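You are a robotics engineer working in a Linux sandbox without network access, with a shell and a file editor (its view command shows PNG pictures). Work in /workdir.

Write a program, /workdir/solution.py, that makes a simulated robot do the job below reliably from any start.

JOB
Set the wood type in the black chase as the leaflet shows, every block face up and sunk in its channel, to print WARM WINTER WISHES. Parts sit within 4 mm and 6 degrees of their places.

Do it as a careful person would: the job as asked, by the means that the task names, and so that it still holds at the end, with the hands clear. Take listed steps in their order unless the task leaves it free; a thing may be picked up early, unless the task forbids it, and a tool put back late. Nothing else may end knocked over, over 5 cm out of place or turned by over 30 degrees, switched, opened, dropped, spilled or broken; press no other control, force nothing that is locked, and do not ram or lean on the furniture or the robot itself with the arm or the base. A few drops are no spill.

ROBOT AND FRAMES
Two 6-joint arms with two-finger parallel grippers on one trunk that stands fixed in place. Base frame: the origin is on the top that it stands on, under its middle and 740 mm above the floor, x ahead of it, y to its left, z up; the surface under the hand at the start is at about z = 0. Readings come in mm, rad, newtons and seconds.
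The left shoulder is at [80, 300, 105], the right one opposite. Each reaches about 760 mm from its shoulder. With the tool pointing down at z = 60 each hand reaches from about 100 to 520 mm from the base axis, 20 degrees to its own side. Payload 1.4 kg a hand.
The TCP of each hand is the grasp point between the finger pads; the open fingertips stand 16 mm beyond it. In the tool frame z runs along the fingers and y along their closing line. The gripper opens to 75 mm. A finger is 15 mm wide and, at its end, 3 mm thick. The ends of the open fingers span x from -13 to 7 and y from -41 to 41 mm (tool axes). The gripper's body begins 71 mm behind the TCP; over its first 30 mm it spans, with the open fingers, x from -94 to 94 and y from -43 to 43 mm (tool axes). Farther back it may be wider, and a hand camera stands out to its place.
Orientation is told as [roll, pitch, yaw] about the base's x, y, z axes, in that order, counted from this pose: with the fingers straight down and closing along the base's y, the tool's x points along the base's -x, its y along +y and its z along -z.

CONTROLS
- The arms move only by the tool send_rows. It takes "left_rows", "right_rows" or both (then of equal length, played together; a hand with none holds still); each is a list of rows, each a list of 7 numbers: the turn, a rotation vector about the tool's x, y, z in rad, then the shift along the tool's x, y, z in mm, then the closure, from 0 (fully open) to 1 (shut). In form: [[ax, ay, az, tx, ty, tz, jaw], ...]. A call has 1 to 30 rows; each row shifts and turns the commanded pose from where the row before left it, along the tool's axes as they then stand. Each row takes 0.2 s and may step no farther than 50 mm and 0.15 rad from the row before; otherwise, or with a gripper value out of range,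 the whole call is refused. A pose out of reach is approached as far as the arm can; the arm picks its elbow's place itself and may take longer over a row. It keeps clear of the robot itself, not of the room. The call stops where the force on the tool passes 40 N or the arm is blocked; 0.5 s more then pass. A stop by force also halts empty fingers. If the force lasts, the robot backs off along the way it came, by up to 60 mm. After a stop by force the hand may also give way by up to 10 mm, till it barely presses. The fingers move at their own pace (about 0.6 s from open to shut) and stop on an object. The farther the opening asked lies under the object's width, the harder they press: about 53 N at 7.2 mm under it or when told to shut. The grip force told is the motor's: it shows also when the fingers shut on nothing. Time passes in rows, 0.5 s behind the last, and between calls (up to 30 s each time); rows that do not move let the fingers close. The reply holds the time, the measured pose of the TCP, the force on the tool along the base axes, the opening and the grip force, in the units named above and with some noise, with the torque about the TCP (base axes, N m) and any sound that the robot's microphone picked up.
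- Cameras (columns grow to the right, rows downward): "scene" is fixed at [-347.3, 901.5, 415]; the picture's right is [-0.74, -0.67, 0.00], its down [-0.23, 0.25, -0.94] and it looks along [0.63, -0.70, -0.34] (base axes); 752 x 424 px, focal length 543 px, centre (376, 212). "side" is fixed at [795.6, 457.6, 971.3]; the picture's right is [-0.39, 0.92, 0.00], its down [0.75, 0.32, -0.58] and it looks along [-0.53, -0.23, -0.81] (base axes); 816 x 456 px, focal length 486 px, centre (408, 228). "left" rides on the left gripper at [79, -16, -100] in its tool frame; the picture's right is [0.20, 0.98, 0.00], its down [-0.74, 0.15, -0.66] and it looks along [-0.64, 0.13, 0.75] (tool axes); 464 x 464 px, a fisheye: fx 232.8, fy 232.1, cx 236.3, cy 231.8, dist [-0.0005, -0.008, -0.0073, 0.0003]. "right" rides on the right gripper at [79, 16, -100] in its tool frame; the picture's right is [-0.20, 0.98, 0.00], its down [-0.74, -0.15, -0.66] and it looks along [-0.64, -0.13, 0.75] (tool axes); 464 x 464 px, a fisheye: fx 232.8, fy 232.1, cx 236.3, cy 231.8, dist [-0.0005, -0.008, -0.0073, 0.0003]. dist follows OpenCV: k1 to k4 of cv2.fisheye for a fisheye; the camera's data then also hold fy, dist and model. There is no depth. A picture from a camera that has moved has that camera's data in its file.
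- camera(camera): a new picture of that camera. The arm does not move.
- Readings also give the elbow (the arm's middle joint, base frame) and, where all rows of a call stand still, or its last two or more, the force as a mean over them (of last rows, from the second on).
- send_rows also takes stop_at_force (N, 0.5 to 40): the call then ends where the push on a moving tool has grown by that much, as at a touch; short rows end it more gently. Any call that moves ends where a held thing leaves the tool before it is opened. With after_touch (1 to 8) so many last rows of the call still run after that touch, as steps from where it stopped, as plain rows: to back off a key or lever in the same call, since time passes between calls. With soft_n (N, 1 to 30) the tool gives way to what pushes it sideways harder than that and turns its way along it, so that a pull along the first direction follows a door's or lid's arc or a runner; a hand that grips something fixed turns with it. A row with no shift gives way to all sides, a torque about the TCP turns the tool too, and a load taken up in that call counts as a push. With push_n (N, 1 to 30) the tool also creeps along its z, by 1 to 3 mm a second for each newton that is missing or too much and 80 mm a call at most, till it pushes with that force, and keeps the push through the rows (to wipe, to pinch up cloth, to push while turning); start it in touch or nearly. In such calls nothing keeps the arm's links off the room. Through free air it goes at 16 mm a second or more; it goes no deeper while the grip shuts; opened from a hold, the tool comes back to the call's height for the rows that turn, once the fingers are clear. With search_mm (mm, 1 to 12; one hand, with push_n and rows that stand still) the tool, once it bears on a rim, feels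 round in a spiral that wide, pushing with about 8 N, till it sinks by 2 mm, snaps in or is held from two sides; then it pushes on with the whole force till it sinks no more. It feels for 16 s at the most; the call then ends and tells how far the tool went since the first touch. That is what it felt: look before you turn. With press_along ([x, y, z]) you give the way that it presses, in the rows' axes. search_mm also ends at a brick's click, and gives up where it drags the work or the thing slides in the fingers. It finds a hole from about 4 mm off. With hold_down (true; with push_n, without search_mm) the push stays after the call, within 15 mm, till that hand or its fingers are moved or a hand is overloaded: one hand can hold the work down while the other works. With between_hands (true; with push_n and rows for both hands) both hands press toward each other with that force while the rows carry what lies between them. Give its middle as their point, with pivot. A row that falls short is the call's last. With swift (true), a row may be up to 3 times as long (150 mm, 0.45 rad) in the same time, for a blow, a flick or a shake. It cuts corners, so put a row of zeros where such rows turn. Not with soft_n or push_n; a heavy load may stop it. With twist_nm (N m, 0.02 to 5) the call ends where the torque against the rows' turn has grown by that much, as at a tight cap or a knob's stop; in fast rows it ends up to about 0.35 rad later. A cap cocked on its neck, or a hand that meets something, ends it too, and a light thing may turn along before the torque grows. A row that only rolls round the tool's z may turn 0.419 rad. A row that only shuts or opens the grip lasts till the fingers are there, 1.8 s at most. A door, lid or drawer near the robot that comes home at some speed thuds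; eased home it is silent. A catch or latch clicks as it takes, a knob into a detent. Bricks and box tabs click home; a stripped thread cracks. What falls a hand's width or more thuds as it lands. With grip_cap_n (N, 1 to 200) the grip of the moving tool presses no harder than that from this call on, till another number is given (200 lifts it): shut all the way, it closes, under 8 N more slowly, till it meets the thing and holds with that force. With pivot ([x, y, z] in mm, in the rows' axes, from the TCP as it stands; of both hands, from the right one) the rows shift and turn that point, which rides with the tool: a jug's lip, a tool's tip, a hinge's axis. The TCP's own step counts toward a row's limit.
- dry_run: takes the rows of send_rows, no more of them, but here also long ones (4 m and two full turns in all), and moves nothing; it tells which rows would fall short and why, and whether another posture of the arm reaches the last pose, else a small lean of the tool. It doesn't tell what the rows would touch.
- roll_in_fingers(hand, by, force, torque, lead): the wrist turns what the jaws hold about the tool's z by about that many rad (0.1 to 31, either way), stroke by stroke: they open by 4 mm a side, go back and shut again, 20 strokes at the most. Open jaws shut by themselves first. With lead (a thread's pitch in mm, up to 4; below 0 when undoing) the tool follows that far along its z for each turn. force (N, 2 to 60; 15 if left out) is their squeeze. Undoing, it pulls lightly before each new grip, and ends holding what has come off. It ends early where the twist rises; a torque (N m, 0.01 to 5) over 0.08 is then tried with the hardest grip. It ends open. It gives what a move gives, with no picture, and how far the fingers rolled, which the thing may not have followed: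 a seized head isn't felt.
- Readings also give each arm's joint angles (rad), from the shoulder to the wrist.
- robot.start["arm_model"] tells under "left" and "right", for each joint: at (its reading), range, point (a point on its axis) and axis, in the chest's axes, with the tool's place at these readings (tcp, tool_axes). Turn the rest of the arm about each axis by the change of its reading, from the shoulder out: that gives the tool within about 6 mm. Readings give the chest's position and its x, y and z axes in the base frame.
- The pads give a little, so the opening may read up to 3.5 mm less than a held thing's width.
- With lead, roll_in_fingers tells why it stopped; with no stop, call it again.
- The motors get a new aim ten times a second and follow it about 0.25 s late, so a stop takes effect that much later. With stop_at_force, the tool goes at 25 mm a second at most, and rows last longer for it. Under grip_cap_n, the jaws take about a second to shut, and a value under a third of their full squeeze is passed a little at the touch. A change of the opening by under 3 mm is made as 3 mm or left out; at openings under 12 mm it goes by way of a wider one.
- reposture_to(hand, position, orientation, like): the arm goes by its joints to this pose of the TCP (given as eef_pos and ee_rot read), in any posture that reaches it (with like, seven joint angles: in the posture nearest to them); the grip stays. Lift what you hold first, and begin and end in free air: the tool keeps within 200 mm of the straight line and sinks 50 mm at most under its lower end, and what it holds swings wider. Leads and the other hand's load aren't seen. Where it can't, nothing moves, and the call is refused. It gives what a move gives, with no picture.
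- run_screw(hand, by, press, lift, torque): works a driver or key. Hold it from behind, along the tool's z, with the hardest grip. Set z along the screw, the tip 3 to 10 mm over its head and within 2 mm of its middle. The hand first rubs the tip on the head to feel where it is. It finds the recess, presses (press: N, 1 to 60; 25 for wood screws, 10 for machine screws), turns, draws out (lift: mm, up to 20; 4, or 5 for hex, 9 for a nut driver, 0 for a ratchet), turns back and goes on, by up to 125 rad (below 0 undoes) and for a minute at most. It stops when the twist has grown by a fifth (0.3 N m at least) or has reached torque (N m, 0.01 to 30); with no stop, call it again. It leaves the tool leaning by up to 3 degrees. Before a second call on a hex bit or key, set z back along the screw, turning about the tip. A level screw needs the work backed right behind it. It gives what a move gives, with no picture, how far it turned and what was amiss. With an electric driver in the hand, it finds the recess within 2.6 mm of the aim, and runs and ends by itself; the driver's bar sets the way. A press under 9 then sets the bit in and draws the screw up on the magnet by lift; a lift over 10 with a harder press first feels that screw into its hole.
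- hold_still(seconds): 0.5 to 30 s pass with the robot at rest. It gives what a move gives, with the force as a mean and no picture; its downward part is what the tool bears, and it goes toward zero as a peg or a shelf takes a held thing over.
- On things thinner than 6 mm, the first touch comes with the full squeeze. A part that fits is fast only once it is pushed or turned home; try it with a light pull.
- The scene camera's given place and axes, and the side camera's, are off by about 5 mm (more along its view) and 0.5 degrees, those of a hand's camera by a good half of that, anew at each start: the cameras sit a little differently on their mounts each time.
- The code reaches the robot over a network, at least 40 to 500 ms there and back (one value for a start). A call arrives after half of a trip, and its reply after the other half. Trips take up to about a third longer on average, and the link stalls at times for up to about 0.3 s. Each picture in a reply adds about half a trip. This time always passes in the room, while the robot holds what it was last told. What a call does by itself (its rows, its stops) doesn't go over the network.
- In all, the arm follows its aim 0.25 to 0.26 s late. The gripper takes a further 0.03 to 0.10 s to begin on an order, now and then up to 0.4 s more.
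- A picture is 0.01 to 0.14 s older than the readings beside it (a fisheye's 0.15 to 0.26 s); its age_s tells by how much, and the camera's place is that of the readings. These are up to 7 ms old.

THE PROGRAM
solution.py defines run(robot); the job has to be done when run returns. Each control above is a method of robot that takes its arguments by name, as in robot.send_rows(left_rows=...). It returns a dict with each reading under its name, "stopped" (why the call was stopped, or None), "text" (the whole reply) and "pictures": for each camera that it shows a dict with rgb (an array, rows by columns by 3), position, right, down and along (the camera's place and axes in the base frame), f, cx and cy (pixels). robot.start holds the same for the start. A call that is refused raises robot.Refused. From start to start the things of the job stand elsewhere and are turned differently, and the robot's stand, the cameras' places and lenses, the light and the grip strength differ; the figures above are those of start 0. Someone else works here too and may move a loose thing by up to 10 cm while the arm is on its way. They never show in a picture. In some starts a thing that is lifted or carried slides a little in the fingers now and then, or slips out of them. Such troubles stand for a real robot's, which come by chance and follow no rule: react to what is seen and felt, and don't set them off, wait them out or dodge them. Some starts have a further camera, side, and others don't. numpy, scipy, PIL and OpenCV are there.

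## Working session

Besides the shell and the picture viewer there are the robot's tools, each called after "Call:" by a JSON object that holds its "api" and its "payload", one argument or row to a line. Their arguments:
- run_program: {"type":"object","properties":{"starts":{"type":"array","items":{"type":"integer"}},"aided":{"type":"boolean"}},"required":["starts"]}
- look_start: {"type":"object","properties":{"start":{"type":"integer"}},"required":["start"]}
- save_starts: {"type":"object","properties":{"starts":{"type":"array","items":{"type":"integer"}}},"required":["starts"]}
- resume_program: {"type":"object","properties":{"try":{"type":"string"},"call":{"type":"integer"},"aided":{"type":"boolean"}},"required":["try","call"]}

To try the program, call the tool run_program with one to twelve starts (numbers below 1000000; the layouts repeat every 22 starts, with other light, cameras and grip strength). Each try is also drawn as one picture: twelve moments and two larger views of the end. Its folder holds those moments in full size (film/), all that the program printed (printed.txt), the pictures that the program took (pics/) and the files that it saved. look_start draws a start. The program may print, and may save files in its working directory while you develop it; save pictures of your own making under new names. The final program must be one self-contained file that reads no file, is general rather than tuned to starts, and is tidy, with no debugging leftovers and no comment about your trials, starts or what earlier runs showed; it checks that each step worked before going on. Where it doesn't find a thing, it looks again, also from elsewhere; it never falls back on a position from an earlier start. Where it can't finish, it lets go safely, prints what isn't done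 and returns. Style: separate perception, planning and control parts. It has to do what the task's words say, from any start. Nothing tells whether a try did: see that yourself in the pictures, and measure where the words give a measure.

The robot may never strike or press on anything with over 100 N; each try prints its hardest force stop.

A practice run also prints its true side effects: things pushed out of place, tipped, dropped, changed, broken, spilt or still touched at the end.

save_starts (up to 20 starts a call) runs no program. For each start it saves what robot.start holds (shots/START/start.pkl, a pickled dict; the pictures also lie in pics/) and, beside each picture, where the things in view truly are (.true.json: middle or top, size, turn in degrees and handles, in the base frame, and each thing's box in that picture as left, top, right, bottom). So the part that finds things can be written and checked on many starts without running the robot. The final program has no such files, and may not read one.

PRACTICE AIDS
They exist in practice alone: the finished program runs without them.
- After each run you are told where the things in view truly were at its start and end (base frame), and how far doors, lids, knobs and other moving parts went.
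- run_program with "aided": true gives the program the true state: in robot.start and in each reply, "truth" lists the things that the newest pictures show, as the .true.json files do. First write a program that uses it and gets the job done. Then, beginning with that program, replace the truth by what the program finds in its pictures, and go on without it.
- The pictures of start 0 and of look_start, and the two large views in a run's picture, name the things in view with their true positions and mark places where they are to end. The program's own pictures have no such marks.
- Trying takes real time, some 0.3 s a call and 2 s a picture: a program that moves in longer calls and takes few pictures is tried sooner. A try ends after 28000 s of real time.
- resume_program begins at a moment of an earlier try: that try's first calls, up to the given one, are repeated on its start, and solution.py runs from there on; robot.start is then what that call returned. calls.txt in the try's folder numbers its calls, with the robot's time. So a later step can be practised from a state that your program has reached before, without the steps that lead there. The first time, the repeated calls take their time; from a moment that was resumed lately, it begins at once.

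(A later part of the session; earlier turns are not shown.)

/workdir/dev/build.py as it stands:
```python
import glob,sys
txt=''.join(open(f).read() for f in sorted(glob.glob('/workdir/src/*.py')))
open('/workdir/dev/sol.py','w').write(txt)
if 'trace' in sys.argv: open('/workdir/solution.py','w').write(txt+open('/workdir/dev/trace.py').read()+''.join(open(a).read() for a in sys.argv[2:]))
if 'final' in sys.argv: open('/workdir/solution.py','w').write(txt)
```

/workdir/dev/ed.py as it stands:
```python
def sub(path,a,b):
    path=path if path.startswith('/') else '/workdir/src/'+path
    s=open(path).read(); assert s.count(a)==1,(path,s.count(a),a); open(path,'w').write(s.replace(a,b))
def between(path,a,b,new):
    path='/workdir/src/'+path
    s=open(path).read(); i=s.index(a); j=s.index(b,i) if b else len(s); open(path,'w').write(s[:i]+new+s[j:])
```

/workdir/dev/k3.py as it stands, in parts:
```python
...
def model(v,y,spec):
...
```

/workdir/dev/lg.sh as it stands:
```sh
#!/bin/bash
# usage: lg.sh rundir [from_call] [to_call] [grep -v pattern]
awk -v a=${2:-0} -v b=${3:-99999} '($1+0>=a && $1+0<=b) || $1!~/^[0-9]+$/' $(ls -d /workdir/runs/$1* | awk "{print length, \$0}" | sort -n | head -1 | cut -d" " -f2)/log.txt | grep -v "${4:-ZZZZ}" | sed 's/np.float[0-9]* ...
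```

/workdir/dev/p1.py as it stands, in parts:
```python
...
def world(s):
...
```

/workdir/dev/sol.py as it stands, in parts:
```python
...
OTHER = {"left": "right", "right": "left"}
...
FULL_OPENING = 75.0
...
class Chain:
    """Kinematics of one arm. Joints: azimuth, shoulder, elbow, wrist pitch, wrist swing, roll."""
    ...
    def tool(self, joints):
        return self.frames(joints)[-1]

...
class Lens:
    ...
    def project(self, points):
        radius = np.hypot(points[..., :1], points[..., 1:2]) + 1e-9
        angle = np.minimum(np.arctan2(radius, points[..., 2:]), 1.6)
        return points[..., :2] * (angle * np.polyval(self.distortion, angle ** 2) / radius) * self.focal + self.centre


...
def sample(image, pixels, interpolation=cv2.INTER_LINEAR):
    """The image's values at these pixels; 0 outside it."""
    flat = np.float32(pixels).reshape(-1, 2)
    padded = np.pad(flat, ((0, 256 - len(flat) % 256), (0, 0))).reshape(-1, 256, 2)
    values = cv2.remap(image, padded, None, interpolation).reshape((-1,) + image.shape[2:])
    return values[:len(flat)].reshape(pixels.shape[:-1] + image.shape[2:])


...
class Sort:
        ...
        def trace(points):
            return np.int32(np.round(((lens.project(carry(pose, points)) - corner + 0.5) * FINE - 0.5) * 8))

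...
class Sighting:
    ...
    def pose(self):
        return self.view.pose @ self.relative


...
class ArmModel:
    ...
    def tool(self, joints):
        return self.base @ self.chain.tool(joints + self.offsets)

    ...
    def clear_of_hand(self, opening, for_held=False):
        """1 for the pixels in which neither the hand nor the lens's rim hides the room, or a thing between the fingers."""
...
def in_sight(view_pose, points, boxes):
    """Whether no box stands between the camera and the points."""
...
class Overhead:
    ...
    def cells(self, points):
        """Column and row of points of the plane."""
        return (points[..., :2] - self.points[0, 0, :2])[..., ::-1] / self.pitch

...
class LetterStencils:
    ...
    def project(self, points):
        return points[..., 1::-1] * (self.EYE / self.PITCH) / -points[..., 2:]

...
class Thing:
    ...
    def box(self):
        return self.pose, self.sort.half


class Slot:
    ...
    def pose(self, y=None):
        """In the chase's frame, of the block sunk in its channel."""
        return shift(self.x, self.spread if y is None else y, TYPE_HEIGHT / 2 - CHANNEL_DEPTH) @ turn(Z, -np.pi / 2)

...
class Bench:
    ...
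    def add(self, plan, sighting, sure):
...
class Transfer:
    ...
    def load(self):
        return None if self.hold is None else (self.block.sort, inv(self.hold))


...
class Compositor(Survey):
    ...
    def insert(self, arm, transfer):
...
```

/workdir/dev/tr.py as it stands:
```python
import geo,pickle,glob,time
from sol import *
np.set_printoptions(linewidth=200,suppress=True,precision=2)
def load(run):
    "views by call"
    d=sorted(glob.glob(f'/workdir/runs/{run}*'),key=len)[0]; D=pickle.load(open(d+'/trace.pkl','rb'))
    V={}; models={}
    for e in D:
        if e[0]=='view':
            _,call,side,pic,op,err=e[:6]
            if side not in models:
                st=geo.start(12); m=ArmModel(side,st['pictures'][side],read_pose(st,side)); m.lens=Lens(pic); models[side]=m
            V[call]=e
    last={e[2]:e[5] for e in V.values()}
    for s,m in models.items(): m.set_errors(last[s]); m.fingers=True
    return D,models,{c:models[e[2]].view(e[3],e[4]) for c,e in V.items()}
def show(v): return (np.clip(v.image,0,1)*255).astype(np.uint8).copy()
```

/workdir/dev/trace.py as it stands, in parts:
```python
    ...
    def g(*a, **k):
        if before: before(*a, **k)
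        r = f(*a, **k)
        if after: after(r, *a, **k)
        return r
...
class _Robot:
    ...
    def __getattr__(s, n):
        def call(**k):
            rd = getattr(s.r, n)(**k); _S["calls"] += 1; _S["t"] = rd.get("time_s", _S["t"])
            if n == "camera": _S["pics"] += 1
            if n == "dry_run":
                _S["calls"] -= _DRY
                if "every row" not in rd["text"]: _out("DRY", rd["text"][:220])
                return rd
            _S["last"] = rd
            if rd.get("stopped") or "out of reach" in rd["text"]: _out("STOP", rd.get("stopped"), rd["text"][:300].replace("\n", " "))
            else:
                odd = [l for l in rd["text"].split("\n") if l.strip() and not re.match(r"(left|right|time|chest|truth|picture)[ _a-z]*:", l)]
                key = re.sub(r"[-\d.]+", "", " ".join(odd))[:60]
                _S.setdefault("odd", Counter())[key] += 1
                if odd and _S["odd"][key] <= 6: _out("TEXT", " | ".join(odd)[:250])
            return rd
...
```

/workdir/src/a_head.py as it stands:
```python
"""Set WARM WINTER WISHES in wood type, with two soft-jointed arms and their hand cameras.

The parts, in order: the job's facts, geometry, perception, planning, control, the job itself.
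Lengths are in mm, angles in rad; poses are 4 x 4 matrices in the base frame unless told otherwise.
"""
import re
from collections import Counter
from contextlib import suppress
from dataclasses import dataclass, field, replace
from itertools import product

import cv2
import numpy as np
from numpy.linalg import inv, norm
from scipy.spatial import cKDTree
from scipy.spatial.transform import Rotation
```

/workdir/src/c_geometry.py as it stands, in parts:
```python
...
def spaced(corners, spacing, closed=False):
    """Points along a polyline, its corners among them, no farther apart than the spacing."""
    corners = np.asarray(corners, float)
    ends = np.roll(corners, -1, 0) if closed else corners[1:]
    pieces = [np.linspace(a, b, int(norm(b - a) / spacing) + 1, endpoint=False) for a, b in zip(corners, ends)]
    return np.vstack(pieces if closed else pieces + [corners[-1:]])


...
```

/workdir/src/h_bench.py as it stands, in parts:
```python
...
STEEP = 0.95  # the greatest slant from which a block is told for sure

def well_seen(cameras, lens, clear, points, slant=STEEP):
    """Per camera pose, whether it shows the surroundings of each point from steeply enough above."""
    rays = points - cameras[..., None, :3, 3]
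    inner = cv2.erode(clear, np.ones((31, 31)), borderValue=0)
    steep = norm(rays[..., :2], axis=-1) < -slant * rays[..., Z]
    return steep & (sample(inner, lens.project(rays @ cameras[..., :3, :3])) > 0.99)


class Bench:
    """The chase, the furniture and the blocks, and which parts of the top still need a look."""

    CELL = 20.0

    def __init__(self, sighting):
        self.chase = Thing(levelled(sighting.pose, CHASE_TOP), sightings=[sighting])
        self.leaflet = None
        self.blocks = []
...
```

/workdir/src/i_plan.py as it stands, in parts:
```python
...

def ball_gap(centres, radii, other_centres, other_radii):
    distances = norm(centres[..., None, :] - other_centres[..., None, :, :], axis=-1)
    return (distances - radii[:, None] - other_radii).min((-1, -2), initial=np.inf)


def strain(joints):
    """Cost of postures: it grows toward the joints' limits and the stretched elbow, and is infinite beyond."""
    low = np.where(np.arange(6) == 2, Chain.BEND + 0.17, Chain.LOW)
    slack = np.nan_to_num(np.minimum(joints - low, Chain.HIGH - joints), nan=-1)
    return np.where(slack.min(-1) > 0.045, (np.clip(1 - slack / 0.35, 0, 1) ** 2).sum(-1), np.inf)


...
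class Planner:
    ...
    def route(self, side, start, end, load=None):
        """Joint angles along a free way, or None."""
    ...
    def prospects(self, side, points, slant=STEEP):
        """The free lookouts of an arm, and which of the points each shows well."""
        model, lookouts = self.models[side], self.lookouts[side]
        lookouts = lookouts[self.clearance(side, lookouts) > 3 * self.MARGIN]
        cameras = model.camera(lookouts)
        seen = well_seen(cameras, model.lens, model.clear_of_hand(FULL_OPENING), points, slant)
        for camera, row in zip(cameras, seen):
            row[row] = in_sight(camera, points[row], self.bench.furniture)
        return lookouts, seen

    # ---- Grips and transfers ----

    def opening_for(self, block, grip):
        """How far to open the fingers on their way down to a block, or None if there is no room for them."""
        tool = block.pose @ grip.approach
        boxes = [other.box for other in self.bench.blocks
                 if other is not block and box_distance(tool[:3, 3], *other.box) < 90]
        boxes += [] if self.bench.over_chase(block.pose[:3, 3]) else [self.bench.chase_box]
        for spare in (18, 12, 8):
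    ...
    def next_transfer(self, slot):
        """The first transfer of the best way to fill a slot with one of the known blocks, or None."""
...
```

```bash
cd /workdir/dev; cat u3.py; cat p1.py; cat ed.py; cat t7.py; cat geo.py | head -60
```

```text
from p1 import *
import resource
r=lambda:resource.getrusage(0).ru_maxrss//1024
print(r()); st,models,b,P=world(0); print(r(),len(b.cells),len(P.lookouts['left']))
t=time.time(); P.prospects('left',b.cells); print(r(),time.time()-t)
t=time.time(); P.next_transfer(b.slots[4]); print(r(),time.time()-t)
import geo,pickle,time,sys
from sol import *
np.set_printoptions(linewidth=200,suppress=True,precision=2)
def read_pose(rd,h):
    T=shift(*rd[h+'_eef_pos']); T[:3,:3]=Rotation.from_euler('xyz',rd[h+'_ee_rot']).as_matrix()@np.diag([-1,1,-1]); return T
C=pickle.load(open('chase_xy.pkl','rb'))
def world(s):
    st=geo.start(s); models={h:ArmModel(h,st['pictures'][h],read_pose(st,h)) for h in('left','right')}
    class S: pose=shift(C[s][0],C[s][1],15.7)
    b=Bench(S); b.leaflet=levelled(b.chase.pose,0)@shift(172); b.furnish()
    for t in geo.truth(s):
        n=t['name']; n='=' if 'border' in n else '*' if 'star' in n else n.split()[1].upper() if n.startswith('letter') else None
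        if n: b.blocks.append(Thing(shift(*t['centre'][:2],11.5)@turn(Z,np.radians(t['yaw'])),SORTS[n]))
    b.bare[:]=True
    class A: pass
    arms={}
    for h in models: a=A(); a.model=models[h]; a.joints=models[h].chain.joints(read_pose(st,h)); a.barred=[]; arms[h]=a
    P=Planner(arms,b)
    for h in models:
        R=P.rests(h)
        while P.route(h,arms[h].joints,R[0]) is None: R=R[norm(R[:,:3]-R[0,:3],axis=1)>0.3]
        P.resting[h]=arms[h].joints=R[0]
    return st,models,b,P
if __name__=='__main__':
  for s in map(int,sys.argv[1:]):
    st,models,b,P=world(s); t=time.time(); out=[]
    for slot in b.slots:
        if not any(k.sort is slot.sort for k in b.loose):
            out.append(slot.sort.name.lower()+('' if P.set_options(slot) else '[NOSET]')); continue
        txt=slot.sort.name
        for _ in range(3):
            T=P.next_transfer(slot)
            if T is None: txt+='[NONE %d %s]'%(len(P.set_options(slot)),[(k.pose[:2,3].round().tolist(),len(P.pick_options(k))) for k in b.loose if k.sort is slot.sort]); break
            load=(slot.sort,inv(T.grip.hold)); m=models[T.side]
            q0,q1=(m.joints(raised(p@T.grip.hold,load)) for p in(T.block.pose@T.grip.approach@inv(T.grip.hold),T.goal))
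            if P.route(T.side,P.resting[T.side],q0) is None or P.route(T.side,q0,q1,load) is None: txt+='[NOROUTE %s %s %s %s]'%(P.route(T.side,P.resting[T.side],q0) is None,q0,q1,m.tool(np.array([q0,q1]))[:,:3,3].round().tolist())
            sh=max(P.bodies[T.side].shyness(m.joints(np.array([raised(x),x]))).max() for x in (T.block.pose@T.grip.approach,T.goal@T.grip.hold))
            txt+=T.side[0]+('%.0f'%T.cost if T.cost>7 else '')+('{%d}'%sh if sh>-12 else ''); T.block.pose=T.goal
            if T.slot: slot.block=T.block; break
        out.append(txt)
    print(s,round(C[s][1]),[models[h].tool(P.resting[h])[:2,3].round().tolist() for h in models],' '.join(out),round(time.time()-t))
def sub(path,a,b):
    path=path if path.startswith('/') else '/workdir/src/'+path
    s=open(path).read(); assert s.count(a)==1,(path,s.count(a),a); open(path,'w').write(s.replace(a,b))
def between(path,a,b,new):
    path='/workdir/src/'+path
    s=open(path).read(); i=s.index(a); j=s.index(b,i) if b else len(s); open(path,'w').write(s[:i]+new+s[j:])
from tr import *
import sys
for st in sys.argv[1:]:
    D,M,V=load('011_start'+st); seen=set(); out={'H':[],'C':[]}
    for e in D:
        if e[0]=='block' and len(e[5])==2 and e[5][0] is False and (e[1],e[2]) not in seen and e[1] in V:
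            seen.add((e[1],e[2])); v=V[e[1]]; s=SORTS[e[2]]; lw=np.array(e[5][1]); held=lw.min()<0.03
            op=[x for x in D if x[0]=='view' and x[1]==e[1]][0][4]
            g=v.pose@e[6]
            if held:
                ax=np.s_[:] if lw[1]<1 else CROSSWISE
                f=sight_loosely(replace(v,clear=M[v.side].clear_of_hand(op,True)),s,g,lw,np.array(SLIPS_IN_HAND)[:,ax])
            else:
                g=levelled(g,g[2,3]); f=sight_loosely(v,s,g,IN_CHASE,SLIPS_IN_CHASE)
            d=to_step(inv(g)@f.pose)*[1,1,1,57.3,57.3,57.3] if f else None
            out['H' if held else 'C'].append((e[1],e[2],f and round(f.misfit,2),d))
    for k,L in out.items():
        A=np.array([d for *_,d in L if d is not None]); print(st,k,len(L),'rms',np.sqrt((A**2).mean(0)),'misfit',np.percentile([m for _,_,m,_ in L if m],[50,90,100]))
        for c,n,m,d in L:
            if d is None or (np.abs(d)>(4,2.5,3,5,5,4)).any() or m>0.2: print('    ',c,n,m,d if d is None else d.round(1))
import numpy as np, cv2, json, pickle, glob
from scipy.spatial.transform import Rotation as Rot
def load_pic(path):
    d=json.load(open(path[:-4]+'.json'))
    d={k:(np.array(v) if isinstance(v,list) else v) for k,v in d.items()}
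    d['rgb']=cv2.imread(path)[:,:,::-1].copy()
    return d
def cam_T(p):
    T=np.eye(4); R=np.array([p['right'],p['down'],p['along']]).T
    u,_,vt=np.linalg.svd(R); T[:3,:3]=u@vt; T[:3,3]=p['position']; return T
def proj_c(p,Pc):
    x,y,z=Pc[...,0],Pc[...,1],Pc[...,2]
    if p.get('model')=='fisheye':
        r=np.hypot(x,y)+1e-9; th=np.arctan2(r,z); k=p['dist']; t2=th*th
        d=th*(1+t2*(k[0]+t2*(k[1]+t2*(k[2]+t2*k[3]))))/r
        return np.stack([p['f']*x*d+p['cx'],p['fy']*y*d+p['cy']],-1)
    z=np.maximum(z,1e-3)
    return np.stack([p['f']*x/z+p['cx'],p['f']*y/z+p['cy']],-1)
def proj(p,P,T=None):
    T=cam_T(p) if T is None else T
    return proj_c(p,(np.asarray(P,float)-T[:3,3])@T[:3,:3])
def ray_c(p,uv):
    uv=np.asarray(uv,float)
    if p.get('model')=='fisheye':
        x=(uv[...,0]-p['cx'])/p['f']; y=(uv[...,1]-p['cy'])/p['fy']; d=np.hypot(x,y)+1e-9; th=d.copy(); k=p['dist']
        for _ in range(6):
            t2=th*th; th=d/(1+t2*(k[0]+t2*(k[1]+t2*(k[2]+t2*k[3]))))
        s=np.sin(th)/d
        return np.stack([x*s,y*s,np.cos(th)],-1)
    x=(uv[...,0]-p['cx'])/p['f']; y=(uv[...,1]-p['cy'])/p['f']
    return np.stack([x,y,np.ones_like(x)],-1)
def back(p,uv,z,T=None):
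    T=cam_T(p) if T is None else T
    d=ray_c(p,uv)@T[:3,:3].T
    return T[:3,3]+d*((z-T[2,3])/d[...,2])[...,None]
def ortho(p,x0,x1,y0,y1,z,res=1.0,T=None,interp=cv2.INTER_CUBIC):
    # picture: up = +x, left = +y
    xs=np.arange(x1,x0,-res); ys=np.arange(y1,y0,-res)
    P=np.stack(np.broadcast_arrays(xs[:,None],ys[None,:],z),-1)
    uv=proj(p,P,T).astype(np.float32)
    return cv2.remap(p['rgb'],uv[...,0],uv[...,1],interp)
def start(s): return pickle.load(open(f'/workdir/shots/{s}/start.pkl','rb'))
def truth(s):
    th={}
    for f in sorted(glob.glob(f'/workdir/shots/{s}/pics/*.true.json')):
        for t in json.load(open(f))['things']: th[(t['name'],tuple(t['centre']))]=t
    return list(th.values())
def save(name,im): cv2.imwrite('/workdir/view/'+name+'.png',np.ascontiguousarray(im[:,:,::-1]) if im.ndim==3 else im)
def grid(ims,n):
    ims=list(ims)
    while len(ims)%n: ims.append(np.zeros_like(ims[0]))
    return np.vstack([np.hstack(ims[i:i+n]) for i in range(0,len(ims),n)])
```

```bash
cd /workdir/dev; cat > /tmp/e.py <<'EOF'
import sys; sys.path.insert(0,'/workdir/dev')
from ed import *
sub('a_head.py','from scipy.spatial import cKDTree\n','from scipy.spatial import cKDTree\nfrom scipy.spatial.distance import cdist\n')
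between('i_plan.py','def ball_gap(','def strain(','''def ball_gap(centres, radii, other_centres, other_radii):
    """Least distance between two sets of balls; the first, or both, may come in many postures."""
    if other_centres.ndim == 2:
        distances = cdist(centres.reshape(-1, 3), other_centres).reshape(centres.shape[:-1] + other_radii.shape)
    else:
        distances = norm(centres[..., None, :] - other_centres[..., None, :, :], axis=-1)
    distances -= radii[:, None] + other_radii
    return distances.min((-1, -2), initial=np.inf)


''')
between('h_bench.py','def well_seen(','class Bench','''def well_seen(cameras, lens, clear, points, slant=STEEP, boxes=()):
    """Per camera pose, whether it shows the surroundings of each point from steeply enough above."""
    inner = cv2.erode(clear, np.ones((31, 31)), borderValue=0)
    seen = np.zeros(cameras.shape[:-2] + (len(points),), bool)
    for camera, row in zip(cameras.reshape(-1, 4, 4), seen.reshape(-1, len(points))):
        rays = points - camera[:3, 3]
        row[:] = np.hypot(rays[:, X], rays[:, Y]) < -slant * rays[:, Z]
        if row.any():
            row[row] = sample(inner, lens.project(rays[row] @ camera[:3, :3])) > 0.99
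        if row.any():
            row[row] = in_sight(camera, points[row], boxes)
    return seen


''')
between('i_plan.py','        cameras = model.camera(lookouts)\n','    # ---- Grips and transfers','''        clear = model.clear_of_hand(FULL_OPENING)
        return lookouts, well_seen(model.camera(lookouts), model.lens, clear, points, slant, self.bench.furniture)

''')
sub('/workdir/dev/trace.py','r"(left|right|time|chest|truth|picture)[ _a-z]*:", l)]','r"(left|right|time|chest|truth|picture)[ _a-z]*:|.*(taken|joints allow)", l)]')
EOF
python3 /tmp/e.py; python3 build.py; python3 u3.py; python3 - <<'EOF'
import cProfile,pstats,sys
sys.path.insert(0,'/workdir/dev')
from p1 import *
st,models,b,P=world(0)
pr=cProfile.Profile(); pr.enable()
P.prospects('left',b.cells); P.prospects('left',b.cells[900:903])
for sl in b.slots[:6]: P.next_transfer(sl)
for i in range(10): P.route('left',P.resting['left'],P.lookouts['left'][i*200])
pr.disable(); pstats.Stats(pr).sort_stats('cumtime').print_stats(22)
EOF
```

```text
127
179 1870 2773
194 2.023759365081787
194 1.2464447021484375
         2590814 function calls in 12.143 seconds

   Ordered by: cumulative time
   List reduced from 224 to 22 due to restriction <22>

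   ncalls  tottime  percall  cumtime  percall filename:lineno(function)
        6    0.001    0.000    8.521    1.420 /workdir/dev/sol.py:1534(next_transfer)
        4    0.101    0.025    6.362    1.590 /workdir/dev/sol.py:1504(regrip)
    15418    1.513    0.000    4.643    0.000 /workdir/dev/sol.py:172(box_distance)
        4    0.203    0.051    3.753    0.938 /workdir/dev/sol.py:1491(free_spots)
   123902    3.736    0.000    3.736    0.000 {method 'reduce' of 'numpy.ufunc' objects}
        2    0.000    0.000    3.158    1.579 /workdir/dev/sol.py:1434(prospects)
      756    0.051    0.000    2.934    0.004 /workdir/dev/sol.py:1372(posture_cost)
        2    0.259    0.129    2.626    1.313 /workdir/dev/sol.py:1013(well_seen)
      818    0.010    0.000    2.546    0.003 /workdir/dev/sol.py:1359(clearance)
      534    0.005    0.000    2.378    0.004 /workdir/dev/sol.py:1455(site_costs)
      818    0.062    0.000    2.267    0.003 /workdir/dev/sol.py:1284(clearance)
    44616    0.032    0.000    2.140    0.000 {method 'max' of 'numpy.ndarray' objects}
        6    0.012    0.002    1.872    0.312 /workdir/dev/sol.py:1479(set_options)
     2833    0.502    0.000    1.775    0.001 /workdir/dev/sol.py:662(in_sight)
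      930    0.112    0.000    1.300    0.001 /workdir/dev/sol.py:588(joints)
      930    0.652    0.001    1.135    0.001 /workdir/dev/sol.py:225(joints)
     4078    0.221    0.000    0.912    0.000 /workdir/dev/sol.py:1307(ball_gap)
    27798    0.466    0.000    0.883    0.000 /workdir/dev/sol.py:127(turn)
    28330    0.388    0.000    0.794    0.000 /workdir/dev/sol.py:178(box_crossing)
      812    0.034    0.000    0.736    0.001 /workdir/dev/sol.py:1295(shyness)
```

```bash
cd /workdir/dev; cat > /tmp/e.py <<'EOF'
import sys; sys.path.insert(0,'/workdir/dev')
from ed import *
between('c_geometry.py','def box_distance(','def spaced(','''def by_axis(vectors):
    return np.ascontiguousarray(np.moveaxis(vectors, -1, 0))


def box_distance(points, pose, half):
    """Signed distance of points from a box."""
    beyond = by_axis(np.abs((points - pose[:3, 3]) @ pose[:3, :3]) - half)
    return norm(np.maximum(beyond, 0), axis=0) + np.minimum(beyond.max(0), 0)


def box_crossing(origins, directions, low, high):
    """Ray parameters at which rays enter and leave boxes that lie along the axes."""
    directions = np.where(np.abs(directions) < 1e-9, 1e-9, directions)
    a, b = by_axis((low - origins) / directions), by_axis((high - origins) / directions)
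    return np.minimum(a, b).max(0), np.maximum(a, b).min(0)


''')
EOF
python3 /tmp/e.py; python3 build.py; python3 u3.py; python3 - <<'EOF'
import pickle,glob
D=pickle.load(open(glob.glob('/workdir/runs/017_start27*/trace.pkl')[0],'rb'))
v=[e for e in D if e[0]=='view' and e[1]>=330][0]
print(v[1]); 
for t in v[6][:20]: print(t)
EOF
ls /workdir/runs | grep 017; W=190 ./lg.sh 017_start27 325 356 "study\|TEXT\|open"
```

```text
127
179 1870 2773
194 2.1404943466186523
194 1.1421053409576416
338
{'name': 'diamond border block', 'centre': [437.0, 119.0, 15.0], 'size': [190.0, 17.0, 23.0], 'yaw': 90.0, 'tilt': 0, 'foot_top_z': [3.0, 26.0]}
{'name': 'diamond border block', 'centre': [232.0, 119.0, 15.0], 'size': [190.0, 17.0, 23.0], 'yaw': 90.0, 'tilt': 0, 'foot_top_z': [3.0, 26.0]}
{'name': 'star block', 'centre': [390.0, 35.0, 15.0], 'size': [22.0, 34.0, 23.0], 'yaw': 90.0, 'tilt': 0, 'foot_top_z': [3.0, 26.0]}
{'name': 'letter w block', 'centre': [337.0, 55.0, 49.0], 'size': [44.0, 34.0, 23.0], 'yaw': -90.0, 'tilt': 1, 'foot_top_z': [37.0, 61.0]}
{'name': 'letter a block', 'centre': [390.0, 105.0, 15.0], 'size': [30.0, 34.0, 23.0], 'yaw': -90.0, 'tilt': 0, 'foot_top_z': [3.0, 26.0]}
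{'name': 'letter r block', 'centre': [124.0, 558.0, 12.0], 'size': [29.0, 34.0, 23.0], 'yaw': 134.0, 'tilt': 0, 'foot_top_z': [0.0, 23.0]}
{'name': 'letter m block', 'centre': [391.0, 173.0, 15.0], 'size': [41.0, 34.0, 23.0], 'yaw': -90.0, 'tilt': 0, 'foot_top_z': [3.0, 26.0]}
{'name': 'star block', 'centre': [390.0, 205.0, 15.0], 'size': [22.0, 34.0, 23.0], 'yaw': 90.0, 'tilt': 0, 'foot_top_z': [3.0, 26.0]}
{'name': 'letter w block', 'centre': [390.0, 68.0, 15.0], 'size': [44.0, 34.0, 23.0], 'yaw': -90.0, 'tilt': 0, 'foot_top_z': [3.0, 26.0]}
{'name': 'letter i block', 'centre': [357.0, -207.0, 12.0], 'size': [16.0, 34.0, 23.0], 'yaw': -95.0, 'tilt': 0, 'foot_top_z': [0.0, 23.0]}
{'name': 'letter n block', 'centre': [144.0, 170.0, 12.0], 'size': [34.0, 34.0, 23.0], 'yaw': -76.0, 'tilt': 0, 'foot_top_z': [0.0, 23.0]}
{'name': 'letter t block', 'centre': [248.0, -49.0, 12.0], 'size': [29.0, 34.0, 23.0], 'yaw': -68.0, 'tilt': 0, 'foot_top_z': [0.0, 23.0]}
{'name': 'letter e block', 'centre': [389.0, 315.0, 12.0], 'size': [26.0, 34.0, 23.0], 'yaw': -92.0, 'tilt': 0, 'foot_top_z': [0.0, 23.0]}
{'name': 'letter r block', 'centre': [390.0, 138.0, 15.0], 'size': [29.0, 34.0, 23.0], 'yaw': -90.0, 'tilt': 0, 'foot_top_z': [3.0, 26.0]}
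{'name': 'letter w block', 'centre': [602.0, 357.0, 12.0], 'size': [44.0, 34.0, 23.0], 'yaw': -161.0, 'tilt': 0, 'foot_top_z': [0.0, 23.0]}
{'name': 'letter i block', 'centre': [322.0, 437.0, 12.0], 'size': [16.0, 34.0, 23.0], 'yaw': -89.0, 'tilt': 0, 'foot_top_z': [0.0, 23.0]}
017_start24
017_start27
017_start28
017_start29
017_start31
017_start33
017_start35
017_start36
017_start37
017_start38
017_start39
017_start40
 325 634.0 PLAN W of WINTER ('right', 'set', (0.4), '(388.2 -70.6 11.5 | 0.0 0.0 -45.1)', '->', '(327.2 46.1 15.2 | 0.0 0.0 -91.1)', 'grip', '(-1.0 0.0 15.0 | 180.0 0.0 -0.0)')
 328 643.2 mv r 29 [388. -70. 56.] err [ 0.7 -0.4 -0.1] [-1 -1 2 -3 -3 -2] F [2.9, 3.0, 0.6] w 74.8 
 329 643.2 sight W ((0.119), (1.0), '(0.0 0.3 3.5 | -2.4 -0.7 1.6)')
 329 643.2 sight W ((0.121), (1.0), '(0.2 -0.4 0.0 | -1.7 -0.2 0.7)')
 332 648.2 mv r 4 [387. -69. 31.] err [-1. 0.4 1. ] [ 1 0 -4 8 3 -2] F [0.2, 0.3, 1.9] w 51.8 
 335 652.6 mv r 6 [387. -69. 65.] err [ 1. 0.4 -0.9] [-1 3 0 -4 0 -1] F [0.3, 0.0, -2.1] w 32.8 
 337 656.4 mv r 10 [328. 52. 67.] err [1. 2.9 1.6] [ 1 9 -24 7 2 2] F [0.5, -1.3, -0.1] w 32.8 
 338 656.4 sight W ((0.124), (0.98), '(-1.5 0.4 -3.3 | -0.0 0.2 0.2)')
 338 656.4 sight W ((0.122), (0.98), '(-1.7 0.3 -3.5 | -0.5 0.5 0.4)')
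 338 656.4 held W True (-1.5 0.4 -3.3 | -0.0 0.2 0.2) nominal (0.1 0.4 -2.5 | -0.0 0.2 0.2)
 338 656.4 chase ((0.0), (0.36), '(-1.2 2.3 0.5 | -0.0 0.2 0.3)')
 340 659.6 mv r 4 [325. 52. 51.] err [-0.4 -1.3 -0.8] [ 0 3 -1 6 0 -3] F [5.0, 7.7, 2.0] w 32.8 
 341 663.7 mv r 15 [326. 56. 46.] err [-0.1 2.9 9.6] [ 4 -22 -1 -2 -2 2] F [-1.0, 0.5, 4.8] w 32.8 T
 342 665.6 mv r 4 [328. 56. 70.] err [ 2.1 -0.1 0.3] [-4 1 -4 -1 0 -4] F [-3.8, -5.4, -2.5] w 32.8 T
 344 668.1 mv r 4 [325. 49. 65.] err [-1.4 -0.4 -4.2] [ 1 3 13 -7 3 2] F [0.9, 2.8, 0.4] w 32.8 
 345 668.1 sight W ((0.121), (0.98), '(-0.2 0.1 -0.5 | -0.0 0.1 0.4)')
 345 668.1 sight W ((0.121), (0.98), '(-0.2 0.0 -0.5 | -0.3 0.1 0.4)')
 345 668.1 held W True (-0.2 0.1 -0.5 | -0.0 0.1 0.4) nominal (-0.2 0.4 -3.0 | -0.0 0.3 0.6)
 345 668.1 chase ((0.02), (0.31), '(2.2 -2.0 0.5 | -0.0 0.2 -0.2)')
 347 671.4 mv r 4 [327. 51. 51.] err [-0.5 -0.2 -1.1] [ 1 6 -6 7 0 -3] F [3.5, 5.8, 0.5] w 32.8 
 348 675.5 mv r 15 [327. 54. 46.] err [-0.9 2.7 8.7] [ 2 -16 -9 6 7 2] F [-5.8, -7.0, 1.3] w 32.8 T
 349 677.4 mv r 4 [329. 54. 72.] err [1.8 0.2 2.1] [ -3 3 -14 6 0 -3] F [-7.1, -9.7, -3.9] w 32.8 T
 351 679.9 mv r 4 [327. 47. 69.] err [-0.8 -0.6 -0.8] [ 0 9 -11 12 3 2] F [3.3, 5.1, -0.4] w 32.8 
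 352 679.9 sight W ((0.122), (0.98), '(-0.1 0.0 -0.1 | -0.0 -0.0 -0.2)')
 352 679.9 sight W ((0.12), (0.98), '(0.0 0.0 -0.0 | -0.1 -0.3 -0.1)')
 352 679.9 held W True (-0.1 0.0 -0.1 | -0.0 -0.0 -0.2) nominal (-0.2 0.5 -3.1 | -0.0 0.3 0.4)
 352 679.9 chase ((0.0), (0.32), '(1.0 -0.3 1.4 | -0.1 0.1 -0.0)')
 354 683.1 mv r 4 [327. 51. 54.] err [-1.2 0.9 0.4] [ 4 0 -2 1 -2 2] F [2.9, 4.5, 0.1] w 32.8 
 355 687.2 mv r 15 [329. 55. 38.] err [0.3 4.3 0.4] [ 3 8 -18 0 4 0] F [1.6, 3.7, 1.2] w 32.8 T
 356 689.1 mv r 4 [327. 47. 39.] err [-1.4 1.6 1.3] [ 5 -6 5 -5 -2 3] F [-3.7, -5.1, -1.3] w 32.8 T
```

```bash
cd /workdir/dev; cat > v1.py <<'EOF'
from tr import *
import sys,os
C=pickle.load(open('chase_xy.pkl','rb'))
def nm(n): return '=' if 'border' in n else '*' if 'star' in n else n.split()[1].upper() if n.startswith('letter') else None
rows=[]
for d in sorted(glob.glob('/workdir/runs/%s_*'%sys.argv[1])):
    if not os.path.exists(d+'/trace.pkl'): continue
    s=int(d.split('start')[1].split('_')[0]); D=pickle.load(open(d+'/trace.pkl','rb')); cx,cy=C[s%22][:2]
    V={e[1]:e for e in D if e[0]=='view'}; ch={e[1]:e for e in D if e[0]=='chase'}; seen=set(); out=[]
    for e in D:
        if e[0]=='block' and len(e[5])==2 and e[5][0] is False and e[1] not in seen and e[1] in ch and ch[e[1]][2] is not None and e[3] is not None:
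            if np.array(e[5][1])[:2].min()>1: continue
            seen.add(e[1]); est=inv(ch[e[1]][2])@e[3]; g=inv(ch[e[1]][2])@e[6]
            ts=[t for t in V[e[1]][6] if nm(t['name'])==e[2] and t['centre'][2]>30]
            if not ts: continue
            t=np.array(ts[0]['centre'])-(cx,cy,15.7)
            out.append(np.r_[est[:3,3]-t,g[:3,3]-t]); rows.append((s,e[1],e[2],V[e[1]][2][0],out[-1]))
    out=np.array(out); print(s,len(out),'mean',out.mean(0),'sd',out.std(0))
for r in rows:
    if np.abs(r[4][:3]).max()>float(sys.argv[2]): print(*r[:4],r[4].round(1))
EOF
python3 v1.py 017 2.6
```

```text
24 17 mean [ 3.06 -1.9   0.19  2.87 -1.74  0.22] sd [0.33 1.28 1.38 0.36 1.06 1.05]
27 23 mean [11.14 -9.67  0.09 10.81 -9.99  0.26] sd [0.39 1.38 1.41 0.45 1.24 1.33]
28 17 mean [ 3.14 -0.44  0.22  3.02 -0.2   0.68] sd [0.43 1.08 1.17 0.52 0.9  0.87]
29 18 mean [-5.03 -0.12  0.59 -5.04 -0.01  0.85] sd [0.27 0.63 0.34 0.31 0.9  0.79]
31 22 mean [ 4.93 -0.1   0.38  4.85  0.01 -0.05] sd [0.42 0.61 0.55 0.57 0.88 0.95]
33 19 mean [ 3.14 -2.14  0.69  2.83 -2.29  0.45] sd [0.43 1.17 1.1  0.3  0.68 0.75]
36 1 mean [  2.92 -12.6    1.25   3.17 -12.31   1.33] sd [0. 0. 0. 0. 0. 0.]
37 16 mean [ -2.92 -51.99   0.83  -3.07 -51.69   0.74] sd [0.47 0.82 0.83 0.58 0.9  1.07]
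40 21 mean [-4.9   3.81  0.33 -5.23  3.86  0.4 ] sd [0.37 1.26 1.   0.35 1.18 0.85]
24 80 = r [ 2.7 -2.1  0.8  2.7 -0.4  0.9]
24 130 * r [ 3.2 -0.1 -2.2  2.7 -1.5 -1. ]
24 137 * r [ 3.1 -0.3 -2.5  3.1 -0.6 -2.2]
24 158 W r [ 2.9 -2.6  0.3  3.2 -2.7  0.2]
24 178 A r [ 3.5 -1.7  0.8  3.6 -0.1  1.7]
24 219 R r [ 3.4 -4.8  3.2  3.2 -4.   1.4]
24 263 M r [ 3.4 -0.8  0.7  3.1 -0.5  0.7]
24 285 * r [ 3.3  0.6 -1.4  2.8 -1.5 -0.3]
24 339 W r [ 3.1 -2.3  0.1  3.  -2.8  1.4]
24 359 I r [ 3.4 -2.2 -0.6  3.1 -2.2 -0.6]
24 381 N r [ 3.3 -2.1 -0.5  2.9 -1.9 -0.2]
24 402 T r [ 3.1 -3.   1.1  3.  -2.2  0.1]
24 511 R l [ 2.8 -1.2  1.1  2.4 -1.5  1.2]
24 565 W r [ 3.3 -2.4  0.3  3.  -1.4  1. ]
24 585 I r [ 2.8 -3.5  1.8  2.4 -2.8  0.8]
24 674 E l [ 2.3 -2.6 -0.9  2.2 -2.9 -1.4]
27 92 = l [11.4 -9.5  0.5 11.2 -9.4  0.4]
27 120 = r [ 11.1  -9.8   0.2  10.8 -11.7  -1.7]
27 142 * r [ 11.4  -7.1  -3.1  10.4 -10.   -0.1]
27 151 * r [11.9 -7.2 -2.6 11.9 -7.6 -2.2]
27 160 * r [11.5 -6.3 -3.7 11.5 -6.8 -3.4]
27 182 W l [ 11.4 -10.1   1.3  10.9 -10.8   1.3]
27 203 A l [ 11.6  -9.7   0.6  11.  -10.1   1.1]
27 224 R l [ 11.2  -9.4   0.6  10.7 -10.    0.5]
27 245 M l [ 11.1 -10.1   1.3  11.4  -9.8   0.5]
27 286 * l [11.7 -9.5 -0.2 11.2 -9.3 -0.2]
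27 338 W r [ 10.8 -11.    0.3  10.4 -12.5   3.6]
27 345 W r [ 10.5 -10.5  -0.1  10.5 -10.7   0.4]
27 352 W r [11.  -9.8  0.2 10.9 -9.9  0.3]
27 375 I l [ 11.   -9.9  -0.6  10.5 -10.4  -0.4]
27 396 N l [11.5 -9.9 -0.2 11.1 -9.6  0.1]
27 416 T l [10.8 -8.7  1.3 10.5 -9.3  0.2]
27 435 E l [ 10.8 -12.   -0.   10.2 -11.4   0.9]
27 458 R l [11.5 -9.   0.  11.  -9.5 -0.3]
27 510 W l [ 10.5 -10.3   0.7  10.  -10.5   1.1]
27 532 I r [ 11.2 -10.3   1.4  10.9  -9.5   1.1]
27 538 I r [ 10.7 -11.7   2.   10.6 -10.9   1. ]
27 544 I r [ 11.  -11.7   1.7  11.  -11.5   1.5]
27 572 I l [10.6 -9.   0.6 10.2 -8.7  0.2]
28 99 = l [3.3 0.2 1.4 3.  0.2 1.8]
28 165 * l [ 3.7 -0.7 -1.   2.9 -0.6 -0.2]
28 172 * l [ 3.3 -1.9 -1.2  3.2 -1.8 -1. ]
28 193 W l [3.7 0.7 1.7 3.4 0.9 1.7]
28 213 A l [ 2.9 -0.3  1.   3.1 -0.1  1.8]
28 232 R l [ 3.5 -3.   2.9  3.5 -1.6  2. ]
28 254 M l [ 3.6 -1.8  0.   3.  -1.9  1.1]
28 296 * l [3.3 0.7 0.2 3.7 1.2 0.2]
28 327 W l [ 2.7 -0.4 -0.5  3.3 -0.8  1.2]
28 367 N l [ 3.5  0.2 -0.1  3.2  0.1  0. ]
28 387 T l [ 2.9 -1.  -0.2  3.3  0.  -0.2]
28 406 E l [ 3.5 -0.8 -0.8  3.   0.3  0.2]
28 445 R l [ 3.5  1.  -0.6  3.8  0.8  1.3]
28 518 I l [ 2.9  0.5  1.1  2.4 -0.6 -0.3]
29 94 = l [-5.4 -0.2  0.4 -5.2 -0.8  0.4]
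29 120 = l [-5.  -0.5  1.4 -5.  -1.2  0.1]
29 145 * l [-4.8 -1.3 -0.1 -5.2  1.5  1. ]
29 183 W l [-5.   1.2 -0.  -4.5  1.1  1. ]
29 191 W l [-5.3  1.   0.6 -5.3  1.2  0.3]
29 199 W l [-4.7  0.6  0.5 -4.7  0.5  0.6]
29 230 W l [-4.6 -0.3  0.7 -4.9 -1.4 -0.4]
29 238 W l [-4.8 -0.4  0.7 -4.8 -0.3  0.9]
29 246 W l [-4.8  0.2  0.6 -4.8  0.4  0.8]
29 276 W l [-5.2  0.7  1.1 -5.4  1.8  2.5]
29 284 W l [-5.2 -0.3  0.9 -5.3  0.1  1.3]
29 292 W l [-4.6 -0.6  0.5 -4.6 -0.6  0.6]
29 321 W l [-5.2 -0.3  0.5 -5.6 -0.7  0.7]
29 329 W l [-5.1 -0.1  0.8 -5.2 -0.   0.9]
29 337 W l [-5.  -0.8  0.3 -5.  -0.8  0.4]
29 367 W l [-5.  -0.5  0.6 -4.6 -0.4  3.1]
29 375 W l [-5.2 -0.3  0.6 -5.1 -0.5  0.9]
29 383 W l [-5.5 -0.2  0.4 -5.5 -0.3  0.4]
31 63 = r [ 5.1 -0.2  0.9  4.9 -0.1  0.8]
31 72 = r [ 5.4 -0.1  1.3  5.5 -0.   1.2]
31 96 = r [ 4.6 -0.6  0.8  4.5  0.3 -1. ]
31 104 = r [ 4.5 -0.5  0.4  4.4 -0.5  0.4]
31 113 = r [ 5.  -0.9  0.3  5.  -0.9  0.3]
31 142 = r [ 4.2  0.1  0.7  4.1 -0.6  0.6]
31 163 * r [ 5.5 -0.5  0.4  5.8  0.5  1.5]
31 185 W r [4.8 0.6 0.3 4.6 0.6 0.4]
31 206 A r [ 6.  -0.3  0.6  6.1  0.1  1.9]
31 225 R r [ 5.5  0.2  0.9  5.7 -0.5  0.4]
31 244 M r [ 5.2  1.  -0.4  4.6  0.9 -0.9]
31 265 * r [ 5.1  0.7  0.1  4.7 -0.9  0.2]
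31 273 * r [4.7 0.7 0.4 4.7 0.7 0.3]
31 338 W r [ 4.5 -0.6  0.2  4.9 -1.7 -0.7]
31 347 W r [ 5.1 -0.3 -0.7  5.1 -0.1 -0.5]
31 370 I r [ 4.5  1.1 -1.   4.   1.8 -0.7]
31 389 N r [ 4.6 -0.7  0.3  4.3 -0.2 -1.9]
31 409 T r [ 5.3  0.2  0.1  5.6  0.1 -0. ]
31 450 E r [ 4.7 -0.5  0.9  4.4  0.3 -1.3]
31 494 R r [ 4.8 -0.8  1.2  4.2 -0.  -1.6]
31 546 W r [ 4.5 -1.   0.4  5.  -1.5 -0.1]
31 591 I r [ 4.8 -0.   0.1  4.5  1.9 -0.7]
33 60 = r [ 2.9 -2.8  1.1  2.6 -2.5  0.8]
33 108 * r [ 3.7 -2.2 -0.6  3.2 -2.7  0.1]
33 153 A r [ 3.5 -2.7 -0.   2.9 -2.9  0.7]
33 192 R r [ 3.2 -2.9  1.2  2.7 -2.3  1.3]
33 215 M l [ 3.  -1.2  0.3  2.6 -1.5  0.1]
33 240 * r [ 4.1  1.2 -2.6  3.  -1.4  0.1]
33 285 W r [ 2.9 -2.2  0.9  3.3 -2.5 -0.2]
33 305 I r [ 3.6 -4.   2.8  3.1 -2.7  0.8]
33 324 N r [ 3.4 -2.7  0.8  3.1 -2.3  0.1]
33 497 T r [ 3.4 -3.6  1.9  3.2 -2.1  0.2]
33 505 T r [ 2.7 -3.3  1.9  2.7 -3.3  1.7]
33 511 T r [ 2.9 -3.2  1.6  2.9 -3.2  1.6]
33 545 T l [ 3.3 -0.5  1.   3.1 -2.2 -1. ]
33 567 E l [ 3.1 -2.5  0.2  2.8 -2.5 -0.9]
33 612 R r [ 3.  -1.6  0.5  2.4 -1.7  1.6]
33 668 W r [ 2.9 -2.4  0.4  2.6 -3.2  1. ]
33 706 I r [ 3.4 -1.6 -0.2  2.9 -1.4 -0.1]
36 352 = l [  2.9 -12.6   1.3   3.2 -12.3   1.3]
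37 83 = l [ -2.5 -51.6   0.7  -2.7 -52.3  -0.6]
37 107 = l [ -3.9 -51.3   0.7  -4.2 -52.4  -1.3]
37 129 * l [ -3.2 -51.8   0.3  -3.5 -50.2   0.8]
37 150 W l [ -3.  -52.2   1.1  -3.4 -52.1   2.4]
37 172 A l [ -2.7 -53.5   1.6  -2.6 -51.6   0.7]
37 192 R l [ -3.3 -51.    1.6  -3.6 -50.9   1.5]
37 214 M l [ -2.4 -52.3   1.1  -2.1 -52.6   1.9]
37 256 * l [ -3.1 -51.4  -0.8  -2.7 -52.5  -0.6]
37 287 W l [ -2.4 -51.8   1.5  -2.8 -51.    0.8]
37 309 I l [ -2.8 -51.5   0.6  -3.  -51.8   0.6]
37 328 N l [ -3.  -52.5   0.4  -3.3 -51.8   1.6]
37 348 T l [ -3.  -51.8   0.2  -2.7 -50.    1. ]
37 369 E l [ -2.8 -53.   -0.1  -3.  -52.9  -0.7]
37 389 R l [ -2.  -53.9   2.9  -2.1 -52.9   0.2]
37 437 W l [ -3.2 -51.1   1.1  -3.4 -50.6   1.2]
37 475 I l [ -3.6 -51.4   0.4  -3.9 -51.3   2.3]
40 117 = l [-5.3  3.5  0.6 -4.8  3.9  0.7]
40 141 = r [-5.4  3.5  0.9 -5.6  4.3  0.2]
40 165 * l [-3.9  2.  -1.9 -4.9  4.1  0.2]
40 174 * l [-4.8  1.3 -1.4 -4.9  1.3 -1.4]
40 183 * l [-4.4  1.2 -1.5 -4.4  1.2 -1.5]
40 205 W l [-5.2  4.3  0.5 -5.5  4.4  1.1]
40 249 A l [-5.   4.   1.4 -5.5  2.8  0.7]
40 270 R l [-4.8  4.4  0.7 -5.4  4.4  1.8]
40 291 M l [-4.6  2.3  0.1 -5.1  1.7 -0.6]
40 312 * l [-5.3  5.2  1.  -5.6  3.8 -0.1]
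40 318 * l [-4.8  5.4  0.6 -4.8  5.5  0.8]
40 325 * l [-4.8  5.2  0.2 -4.8  5.3  0.2]
40 352 * l [-4.5  4.2 -0.4 -5.   4.   0.6]
40 400 W l [-4.8  4.5  0.9 -5.2  3.8  0.2]
40 424 I r [-5.5  2.2  2.  -5.5  3.6  0.6]
40 466 N l [-5.3  5.3  0.9 -5.6  5.1  0.3]
40 508 T l [-5.   4.6  1.  -5.5  4.2  1.3]
40 572 R l [-4.8  4.9  0.8 -5.3  4.7  0.7]
40 627 W l [-5.3  3.8  1.1 -5.7  3.9  0.7]
40 668 I l [-4.6  4.4  0.5 -5.2  5.   2.1]
40 794 E l [-4.9  3.9 -1.1 -5.4  4.4 -0.2]
```

```bash
cd /workdir/dev; cat > v2.py <<'EOF'
from tr import *
import sys,os
for d in sorted(glob.glob('/workdir/runs/%s_*'%sys.argv[1])):
    if not os.path.exists(d+'/trace.pkl'): continue
    s=int(d.split('start')[1].split('_')[0]); D=pickle.load(open(d+'/trace.pkl','rb'))
    for side in OTHER:
        ch=Chain(1 if side=='left' else -1); M=[e for e in D if e[0]=='move' and e[2]==side]
        kinds={'travel':[], 'down':[], 'up':[]}
        for p,e in zip(M,M[1:]):
            if e[7]: continue
            a,b,c=ch.tool(np.array([p[4],e[3],e[4]]))[:,:3,3]
            k='travel' if norm((b-a)[:2])>15 else 'down' if b[2]<a[2]-8 else 'up' if b[2]>a[2]+8 else None
            if k: kinds[k].append(np.r_[c-b,(e[4]-e[3])[1:4]*1e3])
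        if len(kinds['down'])>8: print(s,side[0],*[f"{k} z {np.mean(v,0)[2]:.1f}±{np.std(v,0)[2]:.1f} xy {np.sqrt((np.array(v)[:,:2]**2).sum(1).mean()):.1f} j {np.mean(v,0)[3:].round().astype(int)}±{np.std(v,0)[3:].round().astype(int)}" for k,v in kinds.items() if k!='up'],sep=' | ')
EOF
python3 v2.py 017; head -c 1200 /workdir/runs/017_start27/calls.txt; ls /workdir/runs/017_start27
```

```text
24 | l | travel z -0.3±1.5 xy 1.9 j [ 0  1 -1]±[6 9 7] | down z -0.1±1.5 xy 1.4 j [1 0 1]±[6 6 7]
24 | r | travel z -0.0±2.4 xy 2.1 j [ 3 -4  1]±[ 8 10  6] | down z -0.3±1.5 xy 1.6 j [ 3 -2  2]±[7 6 5]
27 | l | travel z 0.6±1.2 xy 1.5 j [-2  0  1]±[6 6 5] | down z -0.0±1.8 xy 1.2 j [ 1 -1  2]±[5 5 5]
27 | r | travel z 0.2±1.9 xy 1.9 j [ 1 -2  0]±[ 6 10  8] | down z -1.0±1.4 xy 1.5 j [ 4 -1  3]±[6 6 4]
28 | l | travel z -0.5±2.5 xy 1.8 j [0 1 0]±[7 9 7] | down z 0.8±1.9 xy 1.7 j [ 0 -3  2]±[ 5 10  5]
29 | l | travel z -0.2±2.2 xy 2.2 j [ 0  1 -1]±[ 7 10  8] | down z 0.3±2.1 xy 1.4 j [ 2 -3  3]±[5 6 5]
31 | r | travel z 0.1±1.1 xy 2.2 j [-3  3 -1]±[6 7 5] | down z 0.0±1.5 xy 1.4 j [-1  1  0]±[6 6 4]
33 | l | travel z -0.4±1.8 xy 2.2 j [-1  3 -3]±[6 9 7] | down z -0.8±2.2 xy 1.6 j [ 3 -1 -2]±[7 6 4]
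33 | r | travel z -0.1±1.8 xy 1.8 j [-1  1 -1]±[7 8 7] | down z -0.0±2.3 xy 1.1 j [0 0 1]±[7 5 8]
37 | l | travel z 0.2±1.7 xy 2.1 j [-1  1 -1]±[5 8 6] | down z 0.0±1.2 xy 1.4 j [1 0 0]±[6 7 4]
40 | l | travel z 0.1±1.4 xy 2.3 j [-1  0 -1]±[6 7 6] | down z -0.1±2.1 xy 1.5 j [0 0 2]±[6 6 5]
40 | r | travel z 0.3±1.3 xy 1.9 j [-2  0 -1]±[ 6 10  7] | down z -0.6±0.9 xy 1.7 j [-1  3  0]±[4 5 4]
1 1.1 s reposture_to
2 2.2 s reposture_to
3 2.6 s dry_run
4 5.3 s send_rows
5 5.7 s camera
6 7.5 s dry_run
7 10.6 s send_rows
8 12.3 s dry_run
9 14.6 s send_rows
10 15.0 s camera
11 16.0 s dry_run
12 20.3 s send_rows
13 20.7 s camera
14 22.0 s dry_run
15 28.7 s send_rows
16 29.1 s camera
17 30.1 s dry_run
18 33.0 s send_rows
19 33.4 s camera
20 42.1 s dry_run
21 45.8 s send_rows
22 46.2 s camera
23 48.5 s dry_run
24 54.1 s send_rows
25 54.5 s camera
26 56.4 s dry_run
27 59.5 s send_rows
28 59.9 s camera
29 61.6 s dry_run
30 67.8 s send_rows
31 68.2 s camera
32 70.2 s dry_run
33 75.3 s send_rows
34 75.7 s camera
35 77.3 s dry_run
36 81.4 s send_rows
37 83.1 s dry_run
38 87.6 s send_rows
39 88.0 s camera
40 89.1 s dry_run
41 94.3 s send_rows
42 94.6 s camera
43 95.8 s dry_run
44 102.7 s send_rows
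45 105.0 s send_rows
46 105.4 s camera
47 106.5 s dry_run
48 110.9 s send_rows
49 111.3 s camera
50 117.3 s dry_run
51 121.8 s send_rows
52 122.2 s camera
53 125.8 s dry_run
54 129.1 s send_rows
55 129.6 s camera
56 130.8 s dry_run
57 135.1 s send_rows
58 135.5 s camera
59 136.8 s dry_run
60 143.7 s send_rows
61 144.8 s send_rows
62 145.2 s camera
63 146.5 s dry_run
64 151.8 s send_rows
65 1calls.txt
film
film.png
log.txt
pics
printed.txt
solution.py
trace.pkl
```

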